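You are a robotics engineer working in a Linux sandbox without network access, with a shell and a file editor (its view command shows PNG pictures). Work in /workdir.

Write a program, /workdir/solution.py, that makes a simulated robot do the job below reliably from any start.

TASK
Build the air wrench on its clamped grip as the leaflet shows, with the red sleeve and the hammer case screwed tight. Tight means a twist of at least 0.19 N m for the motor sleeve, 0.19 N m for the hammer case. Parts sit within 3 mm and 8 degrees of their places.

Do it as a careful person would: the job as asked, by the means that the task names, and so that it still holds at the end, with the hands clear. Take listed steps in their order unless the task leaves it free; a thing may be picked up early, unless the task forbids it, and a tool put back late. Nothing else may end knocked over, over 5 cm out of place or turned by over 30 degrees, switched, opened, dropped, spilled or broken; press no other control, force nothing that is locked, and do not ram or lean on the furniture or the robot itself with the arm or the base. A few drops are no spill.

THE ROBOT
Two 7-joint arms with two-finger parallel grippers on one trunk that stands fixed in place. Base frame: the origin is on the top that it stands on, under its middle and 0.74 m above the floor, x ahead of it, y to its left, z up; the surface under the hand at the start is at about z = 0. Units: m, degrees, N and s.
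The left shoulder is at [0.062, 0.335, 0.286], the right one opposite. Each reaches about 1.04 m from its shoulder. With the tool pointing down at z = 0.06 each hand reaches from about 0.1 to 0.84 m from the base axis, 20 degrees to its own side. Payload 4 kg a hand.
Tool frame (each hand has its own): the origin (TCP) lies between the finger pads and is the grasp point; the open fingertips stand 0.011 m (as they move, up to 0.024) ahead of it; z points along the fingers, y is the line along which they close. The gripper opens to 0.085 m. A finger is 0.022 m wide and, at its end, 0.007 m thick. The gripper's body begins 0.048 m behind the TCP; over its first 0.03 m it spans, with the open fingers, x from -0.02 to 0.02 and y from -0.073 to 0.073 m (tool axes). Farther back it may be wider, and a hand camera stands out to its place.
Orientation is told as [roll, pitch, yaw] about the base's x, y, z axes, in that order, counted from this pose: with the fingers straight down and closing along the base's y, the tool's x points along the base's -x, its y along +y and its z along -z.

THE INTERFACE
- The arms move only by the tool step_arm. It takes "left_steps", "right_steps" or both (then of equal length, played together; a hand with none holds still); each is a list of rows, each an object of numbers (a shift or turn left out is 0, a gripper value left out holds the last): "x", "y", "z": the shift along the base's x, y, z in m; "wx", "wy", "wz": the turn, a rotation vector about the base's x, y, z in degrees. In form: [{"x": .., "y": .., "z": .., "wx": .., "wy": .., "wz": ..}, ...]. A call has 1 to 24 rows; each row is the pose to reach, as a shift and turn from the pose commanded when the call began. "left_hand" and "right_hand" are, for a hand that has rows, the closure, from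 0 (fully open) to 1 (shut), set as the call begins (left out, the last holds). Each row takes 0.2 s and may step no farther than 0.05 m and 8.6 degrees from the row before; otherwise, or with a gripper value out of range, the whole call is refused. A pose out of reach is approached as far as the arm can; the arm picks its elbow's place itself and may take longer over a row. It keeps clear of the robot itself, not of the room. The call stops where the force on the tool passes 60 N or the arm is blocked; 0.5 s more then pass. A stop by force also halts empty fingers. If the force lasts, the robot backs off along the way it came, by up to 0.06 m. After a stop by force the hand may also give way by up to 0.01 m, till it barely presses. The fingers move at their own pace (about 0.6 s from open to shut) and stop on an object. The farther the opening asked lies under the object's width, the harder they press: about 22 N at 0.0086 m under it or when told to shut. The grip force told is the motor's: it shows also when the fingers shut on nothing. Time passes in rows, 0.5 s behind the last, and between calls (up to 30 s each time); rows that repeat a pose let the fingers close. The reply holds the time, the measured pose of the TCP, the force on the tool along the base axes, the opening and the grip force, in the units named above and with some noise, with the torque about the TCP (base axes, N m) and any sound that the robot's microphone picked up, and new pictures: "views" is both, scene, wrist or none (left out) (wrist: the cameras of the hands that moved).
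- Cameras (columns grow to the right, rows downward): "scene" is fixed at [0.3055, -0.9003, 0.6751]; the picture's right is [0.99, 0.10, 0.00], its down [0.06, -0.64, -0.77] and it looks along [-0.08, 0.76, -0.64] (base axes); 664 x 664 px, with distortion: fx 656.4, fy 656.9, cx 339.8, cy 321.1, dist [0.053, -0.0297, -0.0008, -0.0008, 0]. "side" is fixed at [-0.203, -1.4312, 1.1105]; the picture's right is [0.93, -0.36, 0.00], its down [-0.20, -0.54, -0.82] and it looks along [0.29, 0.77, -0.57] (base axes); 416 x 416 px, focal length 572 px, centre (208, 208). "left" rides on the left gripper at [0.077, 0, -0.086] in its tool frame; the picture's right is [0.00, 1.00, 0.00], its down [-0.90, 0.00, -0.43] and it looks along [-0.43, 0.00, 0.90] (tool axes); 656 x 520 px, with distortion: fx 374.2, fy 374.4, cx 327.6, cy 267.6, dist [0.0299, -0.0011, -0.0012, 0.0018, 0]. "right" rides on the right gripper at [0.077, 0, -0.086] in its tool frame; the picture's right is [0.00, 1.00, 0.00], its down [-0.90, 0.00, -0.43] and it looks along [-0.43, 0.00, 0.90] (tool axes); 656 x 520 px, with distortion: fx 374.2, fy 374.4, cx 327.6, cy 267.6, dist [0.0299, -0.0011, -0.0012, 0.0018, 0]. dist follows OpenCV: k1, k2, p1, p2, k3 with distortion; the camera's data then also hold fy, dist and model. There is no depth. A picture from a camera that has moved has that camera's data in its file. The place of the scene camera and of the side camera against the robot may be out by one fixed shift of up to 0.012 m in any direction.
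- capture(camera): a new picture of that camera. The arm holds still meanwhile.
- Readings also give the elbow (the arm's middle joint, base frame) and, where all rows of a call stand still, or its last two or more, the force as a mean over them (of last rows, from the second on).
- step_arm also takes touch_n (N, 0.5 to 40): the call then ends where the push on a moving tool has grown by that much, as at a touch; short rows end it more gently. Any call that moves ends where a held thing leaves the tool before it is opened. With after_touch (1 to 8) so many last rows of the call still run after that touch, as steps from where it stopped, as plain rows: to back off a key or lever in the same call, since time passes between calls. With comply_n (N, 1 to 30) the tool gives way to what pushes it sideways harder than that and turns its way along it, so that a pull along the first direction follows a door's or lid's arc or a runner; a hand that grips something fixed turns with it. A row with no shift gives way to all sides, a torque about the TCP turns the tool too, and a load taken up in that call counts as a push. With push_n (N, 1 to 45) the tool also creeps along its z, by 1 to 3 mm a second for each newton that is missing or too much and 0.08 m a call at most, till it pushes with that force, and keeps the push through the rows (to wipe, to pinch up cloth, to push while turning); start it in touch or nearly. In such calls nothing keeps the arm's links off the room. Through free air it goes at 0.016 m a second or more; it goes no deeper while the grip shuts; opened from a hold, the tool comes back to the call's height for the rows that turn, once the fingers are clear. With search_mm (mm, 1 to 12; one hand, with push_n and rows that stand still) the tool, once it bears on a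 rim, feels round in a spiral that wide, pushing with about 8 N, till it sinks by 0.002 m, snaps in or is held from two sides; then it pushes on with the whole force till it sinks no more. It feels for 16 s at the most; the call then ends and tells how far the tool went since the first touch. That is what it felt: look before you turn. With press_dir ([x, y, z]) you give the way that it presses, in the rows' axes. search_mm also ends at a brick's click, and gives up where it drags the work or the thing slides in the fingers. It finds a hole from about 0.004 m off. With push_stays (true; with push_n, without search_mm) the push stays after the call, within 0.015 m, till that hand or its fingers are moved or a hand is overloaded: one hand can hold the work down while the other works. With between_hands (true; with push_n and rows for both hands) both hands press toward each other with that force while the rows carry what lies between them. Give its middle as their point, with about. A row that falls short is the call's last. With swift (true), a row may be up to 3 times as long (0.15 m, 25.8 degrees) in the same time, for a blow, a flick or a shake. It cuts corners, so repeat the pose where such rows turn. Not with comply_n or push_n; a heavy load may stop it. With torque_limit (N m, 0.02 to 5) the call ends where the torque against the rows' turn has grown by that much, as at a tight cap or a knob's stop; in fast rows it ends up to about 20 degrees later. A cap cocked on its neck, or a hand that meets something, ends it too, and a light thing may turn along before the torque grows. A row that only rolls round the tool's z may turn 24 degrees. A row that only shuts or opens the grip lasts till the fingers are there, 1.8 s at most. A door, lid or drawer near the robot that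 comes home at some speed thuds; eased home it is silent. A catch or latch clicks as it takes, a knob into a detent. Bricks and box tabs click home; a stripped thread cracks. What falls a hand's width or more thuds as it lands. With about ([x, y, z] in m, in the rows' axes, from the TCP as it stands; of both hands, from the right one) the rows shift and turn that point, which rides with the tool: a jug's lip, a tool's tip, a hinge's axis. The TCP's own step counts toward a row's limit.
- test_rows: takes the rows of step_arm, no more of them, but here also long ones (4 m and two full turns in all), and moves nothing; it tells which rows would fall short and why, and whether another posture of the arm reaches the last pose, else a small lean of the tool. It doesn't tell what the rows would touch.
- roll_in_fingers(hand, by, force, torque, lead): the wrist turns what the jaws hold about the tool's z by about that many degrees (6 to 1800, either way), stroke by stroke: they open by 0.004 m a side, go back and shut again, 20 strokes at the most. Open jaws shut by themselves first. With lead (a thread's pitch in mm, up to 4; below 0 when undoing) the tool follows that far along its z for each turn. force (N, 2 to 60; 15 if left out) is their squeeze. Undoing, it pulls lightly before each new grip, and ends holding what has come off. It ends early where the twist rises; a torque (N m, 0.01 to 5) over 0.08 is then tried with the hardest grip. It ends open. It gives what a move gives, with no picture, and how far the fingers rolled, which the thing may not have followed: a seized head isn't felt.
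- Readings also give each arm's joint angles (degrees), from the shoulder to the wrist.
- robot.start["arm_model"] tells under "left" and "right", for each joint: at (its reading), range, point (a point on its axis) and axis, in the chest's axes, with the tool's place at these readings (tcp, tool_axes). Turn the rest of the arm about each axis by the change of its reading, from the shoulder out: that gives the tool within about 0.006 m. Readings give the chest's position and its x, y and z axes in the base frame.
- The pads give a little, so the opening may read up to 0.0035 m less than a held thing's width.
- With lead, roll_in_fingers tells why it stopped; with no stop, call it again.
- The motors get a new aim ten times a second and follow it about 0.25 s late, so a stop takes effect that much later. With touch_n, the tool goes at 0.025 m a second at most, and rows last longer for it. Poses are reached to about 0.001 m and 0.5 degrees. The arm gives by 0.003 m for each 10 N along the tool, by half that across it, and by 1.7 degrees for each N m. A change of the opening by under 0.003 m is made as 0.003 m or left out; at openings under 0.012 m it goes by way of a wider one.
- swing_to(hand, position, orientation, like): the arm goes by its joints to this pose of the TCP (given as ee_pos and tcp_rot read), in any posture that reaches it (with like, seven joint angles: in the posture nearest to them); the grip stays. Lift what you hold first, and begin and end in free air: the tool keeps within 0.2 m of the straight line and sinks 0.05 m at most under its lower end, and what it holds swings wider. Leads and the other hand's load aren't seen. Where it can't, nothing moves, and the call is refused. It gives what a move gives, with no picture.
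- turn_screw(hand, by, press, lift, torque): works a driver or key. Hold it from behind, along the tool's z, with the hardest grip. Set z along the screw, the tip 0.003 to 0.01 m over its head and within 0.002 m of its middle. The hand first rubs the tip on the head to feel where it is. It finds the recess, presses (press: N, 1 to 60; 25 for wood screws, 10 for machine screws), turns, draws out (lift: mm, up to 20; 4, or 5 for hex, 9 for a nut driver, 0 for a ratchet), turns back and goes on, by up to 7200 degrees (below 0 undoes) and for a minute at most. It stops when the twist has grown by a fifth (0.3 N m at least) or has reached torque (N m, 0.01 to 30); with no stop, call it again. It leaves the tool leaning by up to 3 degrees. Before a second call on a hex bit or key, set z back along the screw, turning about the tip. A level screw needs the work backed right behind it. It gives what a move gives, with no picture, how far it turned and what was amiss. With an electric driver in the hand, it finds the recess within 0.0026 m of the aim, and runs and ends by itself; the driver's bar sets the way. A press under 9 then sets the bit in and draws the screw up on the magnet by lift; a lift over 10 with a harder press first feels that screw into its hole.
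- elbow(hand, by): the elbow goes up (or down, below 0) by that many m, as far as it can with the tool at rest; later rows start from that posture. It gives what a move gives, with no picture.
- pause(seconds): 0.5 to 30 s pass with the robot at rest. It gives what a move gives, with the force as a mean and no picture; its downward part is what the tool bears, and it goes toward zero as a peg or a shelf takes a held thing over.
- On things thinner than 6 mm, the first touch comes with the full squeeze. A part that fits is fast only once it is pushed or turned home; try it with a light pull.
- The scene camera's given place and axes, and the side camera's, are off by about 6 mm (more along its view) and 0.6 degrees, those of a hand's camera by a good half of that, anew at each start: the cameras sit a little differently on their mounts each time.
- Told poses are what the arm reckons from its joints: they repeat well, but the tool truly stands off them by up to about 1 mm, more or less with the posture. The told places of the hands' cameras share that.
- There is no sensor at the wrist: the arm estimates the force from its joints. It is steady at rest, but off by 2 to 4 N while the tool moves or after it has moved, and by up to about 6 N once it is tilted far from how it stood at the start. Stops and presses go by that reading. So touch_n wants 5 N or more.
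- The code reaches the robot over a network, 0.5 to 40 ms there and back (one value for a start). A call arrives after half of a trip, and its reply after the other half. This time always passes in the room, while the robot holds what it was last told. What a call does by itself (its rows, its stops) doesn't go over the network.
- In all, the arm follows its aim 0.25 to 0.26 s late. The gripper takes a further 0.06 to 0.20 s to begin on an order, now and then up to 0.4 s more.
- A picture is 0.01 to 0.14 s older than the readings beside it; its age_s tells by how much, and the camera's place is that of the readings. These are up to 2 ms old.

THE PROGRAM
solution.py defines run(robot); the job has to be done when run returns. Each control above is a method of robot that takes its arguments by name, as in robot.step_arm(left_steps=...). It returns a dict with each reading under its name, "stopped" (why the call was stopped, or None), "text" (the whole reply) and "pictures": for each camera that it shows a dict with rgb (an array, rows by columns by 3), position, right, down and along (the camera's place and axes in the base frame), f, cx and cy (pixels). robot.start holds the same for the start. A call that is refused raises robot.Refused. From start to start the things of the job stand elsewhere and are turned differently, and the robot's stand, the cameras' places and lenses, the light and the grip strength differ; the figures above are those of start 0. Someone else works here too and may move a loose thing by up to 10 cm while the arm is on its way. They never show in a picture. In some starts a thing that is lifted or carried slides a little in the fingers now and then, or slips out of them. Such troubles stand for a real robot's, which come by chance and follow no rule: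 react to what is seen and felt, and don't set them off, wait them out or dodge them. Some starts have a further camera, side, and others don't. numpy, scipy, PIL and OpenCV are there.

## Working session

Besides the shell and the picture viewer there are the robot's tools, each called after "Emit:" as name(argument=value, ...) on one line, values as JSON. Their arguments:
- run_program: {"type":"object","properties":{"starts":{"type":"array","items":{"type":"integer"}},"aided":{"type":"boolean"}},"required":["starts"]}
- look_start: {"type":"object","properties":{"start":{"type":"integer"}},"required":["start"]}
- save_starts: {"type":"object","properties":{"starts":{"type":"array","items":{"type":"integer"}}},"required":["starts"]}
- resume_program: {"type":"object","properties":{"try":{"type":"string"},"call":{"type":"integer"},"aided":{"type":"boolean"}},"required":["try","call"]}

Start 0 reads:
time: 0.0
left_ee_pos: [0.3664, 0.0832, 0.363]
left_tcp_rot: [0.0, 0.0, -0.1]
left_ft_force: [0.0, 0.0, 0.0]
left_wrist_torque: [0.0, 0.0, 0.0]
left_gripper_width: 0.0853
left_finger_force: 0.0
left_joint angles: [23.6, 12.1, -19.3, 83.3, 4.0, 85.3, 137.3]
left_elbow: [0.1412, 0.3009, 0.698]
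right_ee_pos: [0.5064, -0.3952, 0.3087]
right_tcp_rot: [0.0, -0.1, 0.0]
right_ft_force: [0.0, 0.0, 0.0]
right_wrist_torque: [0.0, 0.0, 0.0]
right_gripper_width: 0.0853
right_finger_force: 0.0
right_joint angles: [32.5, 29.5, 67.2, 83.4, -27.1, 84.8, -145.7]
right_elbow: [0.2441, -0.2239, 0.6489]
chest position: [0.0001, 0.0001, 0.2855]
chest axes: [[1.0, -0.0002, 0.0], [0.0002, 1.0, 0.0], [0.0, 0.0, 1.0]]
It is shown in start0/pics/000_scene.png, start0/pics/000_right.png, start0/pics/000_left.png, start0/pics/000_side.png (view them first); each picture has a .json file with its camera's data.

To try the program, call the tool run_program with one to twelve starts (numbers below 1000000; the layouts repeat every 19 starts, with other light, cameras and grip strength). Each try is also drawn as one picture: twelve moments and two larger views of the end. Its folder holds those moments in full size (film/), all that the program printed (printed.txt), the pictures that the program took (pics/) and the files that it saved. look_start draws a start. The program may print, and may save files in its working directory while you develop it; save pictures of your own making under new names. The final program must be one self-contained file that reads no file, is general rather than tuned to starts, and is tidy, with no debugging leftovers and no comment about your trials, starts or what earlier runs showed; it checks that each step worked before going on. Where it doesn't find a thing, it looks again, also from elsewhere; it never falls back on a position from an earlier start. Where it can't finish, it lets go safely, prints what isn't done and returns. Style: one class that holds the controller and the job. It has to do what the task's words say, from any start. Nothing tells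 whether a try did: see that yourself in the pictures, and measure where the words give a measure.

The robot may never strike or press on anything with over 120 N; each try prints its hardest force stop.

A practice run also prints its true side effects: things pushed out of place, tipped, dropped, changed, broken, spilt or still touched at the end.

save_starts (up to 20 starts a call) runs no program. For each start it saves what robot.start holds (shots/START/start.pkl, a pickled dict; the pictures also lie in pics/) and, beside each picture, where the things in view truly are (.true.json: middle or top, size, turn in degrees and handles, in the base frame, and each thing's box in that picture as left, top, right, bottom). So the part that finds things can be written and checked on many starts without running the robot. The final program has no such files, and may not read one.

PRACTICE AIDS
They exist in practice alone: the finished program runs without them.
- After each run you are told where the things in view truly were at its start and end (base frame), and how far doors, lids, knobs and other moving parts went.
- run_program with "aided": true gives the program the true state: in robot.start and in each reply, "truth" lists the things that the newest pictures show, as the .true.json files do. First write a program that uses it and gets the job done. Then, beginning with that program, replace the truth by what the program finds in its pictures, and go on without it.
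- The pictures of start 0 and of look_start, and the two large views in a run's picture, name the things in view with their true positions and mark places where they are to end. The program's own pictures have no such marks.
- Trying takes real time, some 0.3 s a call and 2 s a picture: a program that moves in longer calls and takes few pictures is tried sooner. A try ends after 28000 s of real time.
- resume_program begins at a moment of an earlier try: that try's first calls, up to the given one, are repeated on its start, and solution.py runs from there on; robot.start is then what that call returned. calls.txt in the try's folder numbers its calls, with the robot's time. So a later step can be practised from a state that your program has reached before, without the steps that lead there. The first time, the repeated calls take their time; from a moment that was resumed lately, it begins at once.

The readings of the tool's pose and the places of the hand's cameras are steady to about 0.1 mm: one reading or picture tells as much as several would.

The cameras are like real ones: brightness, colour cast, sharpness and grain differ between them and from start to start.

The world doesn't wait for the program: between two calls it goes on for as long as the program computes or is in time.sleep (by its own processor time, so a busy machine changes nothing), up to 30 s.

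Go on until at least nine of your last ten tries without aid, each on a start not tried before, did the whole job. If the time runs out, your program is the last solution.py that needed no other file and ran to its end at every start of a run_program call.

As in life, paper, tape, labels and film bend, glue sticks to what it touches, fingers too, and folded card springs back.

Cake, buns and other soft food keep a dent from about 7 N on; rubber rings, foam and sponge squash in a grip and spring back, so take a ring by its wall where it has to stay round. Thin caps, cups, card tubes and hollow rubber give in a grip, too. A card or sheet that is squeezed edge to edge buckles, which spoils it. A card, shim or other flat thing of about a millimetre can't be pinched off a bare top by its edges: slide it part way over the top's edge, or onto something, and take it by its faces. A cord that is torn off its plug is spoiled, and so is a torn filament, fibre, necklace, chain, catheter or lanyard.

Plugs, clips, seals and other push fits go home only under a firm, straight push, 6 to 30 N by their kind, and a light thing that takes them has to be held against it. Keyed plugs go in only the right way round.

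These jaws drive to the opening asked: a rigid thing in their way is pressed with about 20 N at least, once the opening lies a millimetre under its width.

```bash
cd /workdir; ls -laR . | head -60; nproc; free -g; python3 -c "import numpy, scipy, cv2, PIL; print(numpy.__version__, scipy.__version__, cv2.__version__, PIL.__version__)"; python3 --version; pip list 2>/dev/null
```

```text
.:
total 16
drwxr-xr-x  4 agent agent 4096 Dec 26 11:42 .
drwxr-xr-x 22 root  root  4096 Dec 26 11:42 ..
drwxr-xr-x  2 agent agent 4096 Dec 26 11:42 pics
drwxr-xr-x  3 agent agent 4096 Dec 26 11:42 start0

./pics:
total 8
drwxr-xr-x 2 agent agent 4096 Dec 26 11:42 .
drwxr-xr-x 4 agent agent 4096 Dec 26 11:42 ..

./start0:
total 12
drwxr-xr-x 3 agent agent 4096 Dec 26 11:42 .
drwxr-xr-x 4 agent agent 4096 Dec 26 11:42 ..
drwxr-xr-x 2 agent agent 4096 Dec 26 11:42 pics

./start0/pics:
total 1688
drwxr-xr-x 2 agent agent   4096 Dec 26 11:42 .
drwxr-xr-x 3 agent agent   4096 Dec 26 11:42 ..
-rw-r--r-- 1 agent agent    275 Jan  1  1970 000_left.json
-rw-r--r-- 1 agent agent 418315 Jan  1  1970 000_left.png
-rw-r--r-- 1 agent agent    277 Jan  1  1970 000_right.json
-rw-r--r-- 1 agent agent 452376 Jan  1  1970 000_right.png
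-rw-r--r-- 1 agent agent    273 Jan  1  1970 000_scene.json
-rw-r--r-- 1 agent agent 561683 Jan  1  1970 000_scene.png
-rw-r--r-- 1 agent agent    199 Jan  1  1970 000_side.json
-rw-r--r-- 1 agent agent 260333 Jan  1  1970 000_side.png
2
               total        used        free      shared  buff/cache   available
Mem:               3           0           3           0           0           3
Swap:              0           0           0
2.3.5 1.16.1 4.12.0 12.3.0
Python 3.13.15
```

View /workdir/start0/pics/000_scene.png

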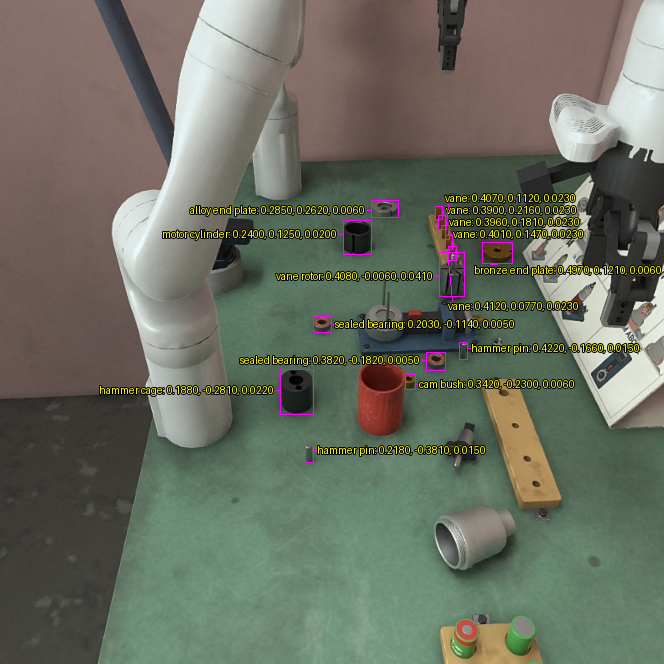

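View /workdir/start0/pics/000_right.png

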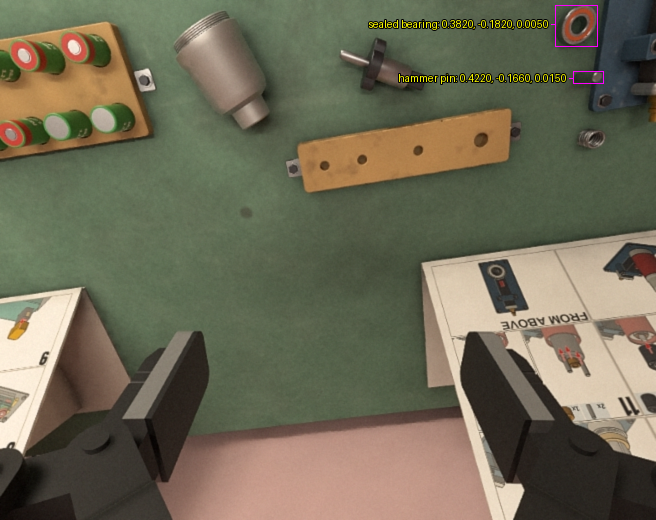

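View /workdir/start0/pics/000_left.png

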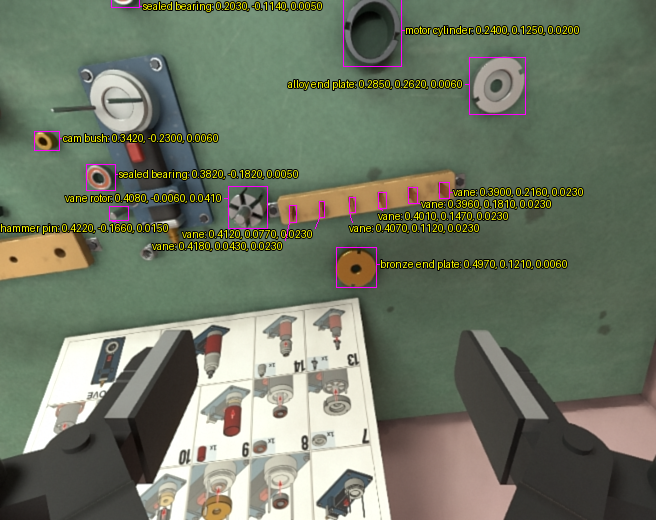

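View /workdir/start0/pics/000_side.png

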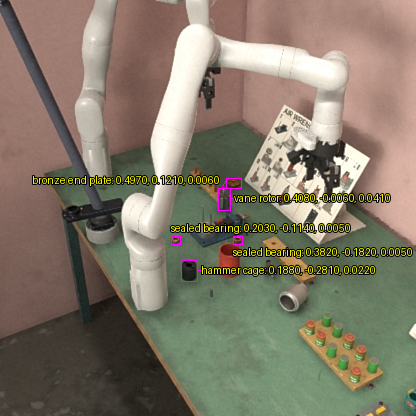

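Emit:
save_starts(starts=[0,1,2,3,4,5,6,7,8,9,10,11,12,13,14,15,16,17,18])

```text
shots/0: start.pkl, pics/000_scene.true.json, pics/000_right.true.json, pics/000_left.true.json, pics/000_side.true.json
shots/1: start.pkl, pics/000_scene.true.json, pics/000_right.true.json, pics/000_left.true.json, pics/000_side.true.json
shots/2: start.pkl, pics/000_scene.true.json, pics/000_right.true.json, pics/000_left.true.json, pics/000_side.true.json
shots/3: start.pkl, pics/000_scene.true.json, pics/000_right.true.json, pics/000_left.true.json, pics/000_side.true.json
shots/4: start.pkl, pics/000_scene.true.json, pics/000_right.true.json, pics/000_left.true.json, pics/000_side.true.json
shots/5: start.pkl, pics/000_scene.true.json, pics/000_right.true.json, pics/000_left.true.json, pics/000_side.true.json
shots/6: start.pkl, pics/000_scene.true.json, pics/000_right.true.json, pics/000_left.true.json, pics/000_side.true.json
shots/7: start.pkl, pics/000_scene.true.json, pics/000_right.true.json, pics/000_left.true.json, pics/000_side.true.json
shots/8: start.pkl, pics/000_scene.true.json, pics/000_right.true.json, pics/000_left.true.json, pics/000_side.true.json
shots/9: start.pkl, pics/000_scene.true.json, pics/000_right.true.json, pics/000_left.true.json, pics/000_side.true.json
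shots/10: start.pkl, pics/000_scene.true.json, pics/000_right.true.json, pics/000_left.true.json, pics/000_side.true.json
shots/11: start.pkl, pics/000_scene.true.json, pics/000_right.true.json, pics/000_left.true.json, pics/000_side.true.json
shots/12: start.pkl, pics/000_scene.true.json, pics/000_right.true.json, pics/000_left.true.json, pics/000_side.true.json
shots/13: start.pkl, pics/000_scene.true.json, pics/000_right.true.json, pics/000_left.true.json, pics/000_side.true.json
shots/14: start.pkl, pics/000_scene.true.json, pics/000_right.true.json, pics/000_left.true.json, pics/000_side.true.json
shots/15: start.pkl, pics/000_scene.true.json, pics/000_right.true.json, pics/000_left.true.json, pics/000_side.true.json
shots/16: start.pkl, pics/000_scene.true.json, pics/000_right.true.json, pics/000_left.true.json, pics/000_side.true.json
shots/17: start.pkl, pics/000_scene.true.json, pics/000_right.true.json, pics/000_left.true.json, pics/000_side.true.json
shots/18: start.pkl, pics/000_scene.true.json, pics/000_right.true.json, pics/000_left.true.json, pics/000_side.true.json
```

```bash
cd /workdir; cat start0/pics/*.json; ls -R shots | head -40
```

```text
{"position": [0.2909, 0.0828, 0.4492], "right": [0.0007, 1.0, 0.0001], "down": [0.9026, -0.0007, 0.4304], "along": [0.4305, -0.0002, -0.9026], "f": 374.2, "cx": 327.6, "cy": 267.6, "fy": 374.4, "dist": [0.0299, -0.0011, -0.0012, 0.0018, 0], "model": "radial", "age_s": 0.044}{"position": [0.4289, -0.3938, 0.3944], "right": [-0.0007, 1.0, -0.0005], "down": [0.9019, 0.0008, 0.4319], "along": [0.4319, -0.0002, -0.9019], "f": 374.2, "cx": 327.6, "cy": 267.6, "fy": 374.4, "dist": [0.0299, -0.0011, -0.0012, 0.0018, 0], "model": "radial", "age_s": 0.047}{"position": [0.3055, -0.9003, 0.6751], "right": [0.995, 0.1, 0.0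], "down": [0.0639, -0.6363, -0.7688], "along": [-0.0769, 0.7649, -0.6395], "f": 656.4, "cx": 339.8, "cy": 321.1, "fy": 656.9, "dist": [0.053, -0.0297, -0.0008, -0.0008, 0], "model": "radial", "age_s": 0.115}{"position": [-0.203, -1.4312, 1.1105], "right": [0.9345, -0.3559, 0.0], "down": [-0.2039, -0.5355, -0.8195], "along": [0.2916, 0.7659, -0.5731], "f": 571.5, "cx": 208.0, "cy": 208.0, "age_s": 0.067}shots:
0
1
10
11
12
13
14
15
16
17
18
2
3
4
5
6
7
8
9

shots/0:
pics
start.pkl

shots/0/pics:
000_left.json
000_left.png
000_left.true.json
000_right.json
000_right.png
000_right.true.json
000_scene.json
000_scene.png
000_scene.true.json
000_side.json
000_side.png
000_side.true.json

shots/1:
```

```bash
cd /workdir; cat shots/0/pics/000_scene.true.json; echo; python3 -c "
import pickle
s=pickle.load(open('shots/0/start.pkl','rb'))
for k,v in s.items():
    if k=='pictures':
        for c,p in v.items(): print(c,{a:(b.shape if a=='rgb' else b) for a,b in p.items()})
    else: print(k,':',v)
"
```

```text
{"time_s": 0.0, "things": [{"name": "sealed bearing", "centre": [0.203, -0.114, 0.005], "size": [0.028, 0.028, 0.01], "yaw": 110.0, "tilt": 0, "foot_top_z": [0.0, 0.01], "box": [313, 316, 331, 332]}, {"name": "sealed bearing", "centre": [0.382, -0.182, 0.005], "size": [0.028, 0.028, 0.01], "yaw": -67.0, "tilt": 0, "foot_top_z": [0.0, 0.01], "box": [426, 352, 445, 370]}, {"name": "bronze end plate", "centre": [0.497, 0.121, 0.006], "size": [0.051, 0.052, 0.012], "yaw": -7.0, "tilt": 0, "foot_top_z": [0.0, 0.012], "box": [482, 242, 512, 263]}, {"name": "vane rotor", "centre": [0.408, -0.006, 0.041], "size": [0.038, 0.038, 0.082], "yaw": -143.0, "tilt": 0, "foot_top_z": [0.0, 0.082], "box": [439, 252, 464, 296]}, {"name": "motor cylinder", "centre": [0.24, 0.125, 0.02], "size":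 [0.051, 0.052, 0.04], "yaw": 80.0, "tilt": 0, "foot_top_z": [0.0, 0.04], "box": [343, 220, 371, 254]}, {"name": "vane", "centre": [0.39, 0.216, 0.023], "size": [0.011, 0.003, 0.04], "yaw": 9.0, "tilt": 0, "foot_top_z": [0.003, 0.043], "box": [435, 206, 442, 219]}, {"name": "vane", "centre": [0.396, 0.181, 0.023], "size": [0.011, 0.003, 0.04], "yaw": 9.0, "tilt": 0, "foot_top_z": [0.003, 0.043], "box": [438, 215, 445, 229]}, {"name": "vane", "centre": [0.401, 0.147, 0.023], "size": [0.011, 0.003, 0.04], "yaw": 9.0, "tilt": 0, "foot_top_z": [0.003, 0.043], "box": [441, 225, 449, 239]}, {"name": "vane", "centre": [0.407, 0.112, 0.023], "size": [0.011, 0.003, 0.04], "yaw": 9.0, "tilt": 0, "foot_top_z": [0.003, 0.043], "box": [445, 235, 452, 249]}, {"name": "vane", "centre": [0.412, 0.077, 0.023], "size": [0.011, 0.003, 0.04], "yaw": 9.0, "tilt": 0, "foot_top_z": [0.003, 0.043], "box": [448, 246, 456, 260]}, {"name": "vane", "centre": [0.418, 0.043, 0.023], "size": [0.011, 0.003, 0.04], "yaw": 9.0, "tilt": 0, "foot_top_z": [0.003, 0.043]}, {"name": "alloy end plate", "centre": [0.285, 0.262, 0.006], "size": [0.051, 0.052, 0.012], "yaw": -58.0, "tilt": 0, "foot_top_z": [0.0, 0.012], "box": [371, 200, 398, 217]}, {"name": "hammer cage", "centre": [0.188, -0.281, 0.022], "size": [0.044, 0.044, 0.044], "yaw": 112.0, "tilt": 0, "foot_top_z": [0.0, 0.044], "box": [280, 369, 313, 414]}, {"name": "cam bush", "centre": [0.342, -0.23, 0.006], "size": [0.018, 0.018, 0.012], "yaw": -24.0, "tilt": 0, "foot_top_z": [0.0, 0.012], "box": [405, 374, 415, 389]}, {"name": "hammer pin", "centre": [0.422, -0.166, 0.015], "size": [0.008, 0.008, 0.029], "yaw": -155.0, "tilt": 0, "foot_top_z": [0.0, 0.029], "box": [459, 342, 467, 359]}, {"name": "hammer pin", "centre": [0.218, -0.381, 0.015], "size":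 [0.008, 0.008, 0.029], "yaw": 102.0, "tilt": 0, "foot_top_z": [0.0, 0.029], "box": [305, 443, 313, 462]}]}
stopped : None
text : time: 0.0
left_ee_pos: [0.3664, 0.0832, 0.363]
left_tcp_rot: [0.0, 0.0, -0.1]
left_ft_force: [0.0, 0.0, 0.0]
left_wrist_torque: [0.0, 0.0, 0.0]
left_gripper_width: 0.0853
left_finger_force: 0.0
left_joint angles: [23.6, 12.1, -19.3, 83.3, 4.0, 85.3, 137.3]
left_elbow: [0.1412, 0.3009, 0.698]
right_ee_pos: [0.5064, -0.3952, 0.3087]
right_tcp_rot: [0.0, -0.1, 0.0]
right_ft_force: [0.0, 0.0, 0.0]
right_wrist_torque: [0.0, 0.0, 0.0]
right_gripper_width: 0.0853
right_finger_force: 0.0
right_joint angles: [32.5, 29.5, 67.2, 83.4, -27.1, 84.8, -145.7]
right_elbow: [0.2441, -0.2239, 0.6489]
chest position: [0.0001, 0.0001, 0.2855]
chest axes: [[1.0, -0.0002, 0.0], [0.0002, 1.0, 0.0], [0.0, 0.0, 1.0]]
time : 0.0
left_ee_pos : [0.3664, 0.0832, 0.363]
left_tcp_rot : [0.0, 0.0, -0.1]
left_ft_force : [0.0, 0.0, 0.0]
left_wrist_torque : [0.0, 0.0, 0.0]
left_gripper_width : 0.0853
left_finger_force : 0.0
left_joint angles : [23.6, 12.1, -19.3, 83.3, 4.0, 85.3, 137.3]
left_elbow : [0.1412, 0.3009, 0.698]
right_ee_pos : [0.5064, -0.3952, 0.3087]
right_tcp_rot : [0.0, -0.1, 0.0]
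right_ft_force : [0.0, 0.0, 0.0]
right_wrist_torque : [0.0, 0.0, 0.0]
right_gripper_width : 0.0853
right_finger_force : 0.0
right_joint angles : [32.5, 29.5, 67.2, 83.4, -27.1, 84.8, -145.7]
right_elbow : [0.2441, -0.2239, 0.6489]
chest position : [0.0001, 0.0001, 0.2855]
chest axes : [[1.0, -0.0002, 0.0], [0.0002, 1.0, 0.0], [0.0, 0.0, 1.0]]
scene {'position': array([ 0.3055, -0.9003,  0.6751]), 'right': array([0.995, 0.1  , 0.   ]), 'down': array([ 0.0639, -0.6363, -0.7688]), 'along': array([-0.0769,  0.7649, -0.6395]), 'f': 656.4, 'cx': 339.8, 'cy': 321.1, 'fy': 656.9, 'dist': array([ 0.053 , -0.0297, -0.0008, -0.0008,  0.    ]), 'model': 'radial', 'age_s': 0.115, 'rgb': (664, 664, 3)}
right {'position': array([ 0.4289, -0.3938,  0.3944]), 'right': array([-7.e-04,  1.e+00, -5.e-04]), 'down': array([9.019e-01, 8.000e-04, 4.319e-01]), 'along': array([ 4.319e-01, -2.000e-04, -9.019e-01]), 'f': 374.2, 'cx': 327.6, 'cy': 267.6, 'fy': 374.4, 'dist': array([ 0.0299, -0.0011, -0.0012,  0.0018,  0.    ]), 'model': 'radial', 'age_s': 0.047, 'rgb': (520, 656, 3)}
left {'position': array([0.2909, 0.0828, 0.4492]), 'right': array([7.e-04, 1.e+00, 1.e-04]), 'down': array([ 9.026e-01, -7.000e-04,  4.304e-01]), 'along': array([ 4.305e-01, -2.000e-04, -9.026e-01]), 'f': 374.2, 'cx': 327.6, 'cy': 267.6, 'fy': 374.4, 'dist': array([ 0.0299, -0.0011, -0.0012,  0.0018,  0.    ]), 'model': 'radial', 'age_s': 0.044, 'rgb': (520, 656, 3)}
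side {'position': array([-0.203 , -1.4312,  1.1105]), 'right': array([ 0.9345, -0.3559,  0.    ]), 'down': array([-0.2039, -0.5355, -0.8195]), 'along': array([ 0.2916,  0.7659, -0.5731]), 'f': 571.5, 'cx': 208.0, 'cy': 208.0, 'age_s': 0.067, 'rgb': (416, 416, 3)}
arm_model : {'left': {'at': [23.57, 12.06, -19.25, 83.28, 3.97, 85.32, 137.33], 'range': [[-175.0, 175.0], [-126.0, 126.0], [-175.0, 175.0], [2.0, 145.0], [-175.0, 175.0], [-117.0, 117.0], [-175.0, 175.0]], 'point': [[0.06, 0.33, -0.1283], [0.0621, 0.3349, 0.0], [0.105, 0.3232, 0.2058], [0.141, 0.3009, 0.4119], [0.2892, 0.1552, 0.3954], [0.3666, 0.0834, 0.3868], [0.3666, 0.0833, 0.2193]], 'axis': [[0.0, 0.0, -1.0], [0.3999, 0.9166, 0.0], [0.1915, -0.0836, 0.9779], [0.6731, 0.7364, -0.0689], [0.7318, -0.6766, -0.0815], [0.6789, 0.7343, 0.0002], [0.0002, 0.0001, -1.0]], 'slides': [False, False, False, False, False, False, False], 'tcp': [0.3666, 0.0833, 0.0773], 'tool_axes': [[-1.0, 0.0014, -0.0002], [0.0014, 1.0, 0.0001], [0.0002, 0.0001, -1.0]]}, 'right': {'at': [32.53, 29.49, 67.16, 83.36, -27.12, 84.78, -145.75], 'range': [[-175.0, 175.0], [-126.0, 126.0], [-175.0, 175.0], [2.0, 145.0], [-175.0, 175.0], [-117.0, 117.0], [-175.0, 175.0]], 'point': [[0.06, -0.33, -0.1283], [0.0629, -0.3345, 0.0], [0.1536, -0.2842, 0.1832], [0.2439, -0.2237, 0.3634], [0.4185, -0.3357, 0.3419], [0.5058, -0.395, 0.3325], [0.5062, -0.3949, 0.165]], 'axis': [[0.0, 0.0, 1.0], [-0.5377, 0.8431, 0.0], [-0.4151, -0.2647, -0.8704], [0.4676, 0.7586, -0.4537], [-0.8232, 0.5607, 0.0892], [0.563, 0.8265, 0.0004], [-0.0018, 0.0007, 1.0]], 'slides': [False, False, False, False, False, False, False], 'tcp': [0.5065, -0.395, 0.023], 'tool_axes': [[-1.0, 0.0002, -0.0018], [0.0002, 1.0, -0.0007], [0.0018, -0.0007, -1.0]]}}
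```

```bash
cd /workdir; mkdir -p my; python3 -c "
from PIL import Image
import numpy as np
for g,rng in enumerate([range(0,6),range(6,12),range(12,19)]):
    ims=[Image.open(f'shots/{i}/pics/000_scene.png').convert('RGB') for i in rng]
    W=Image.new('RGB',(664*3 if len(ims)<=6 else 664*4,664*2))
    n=3 if len(ims)<=6 else 4
    for k,im in enumerate(ims): W.paste(im,((k%n)*664,(k//n)*664))
    W.save(f'my/scenes{g}.png')
    print([im.size for im in ims])
"
```

```text
[(664, 664), (664, 664), (664, 664), (664, 664), (664, 664), (664, 664)]
[(664, 664), (664, 664), (664, 664), (664, 664), (664, 664), (664, 664)]
[(664, 664), (664, 664), (664, 664), (664, 664), (664, 664), (664, 664), (664, 664)]
```

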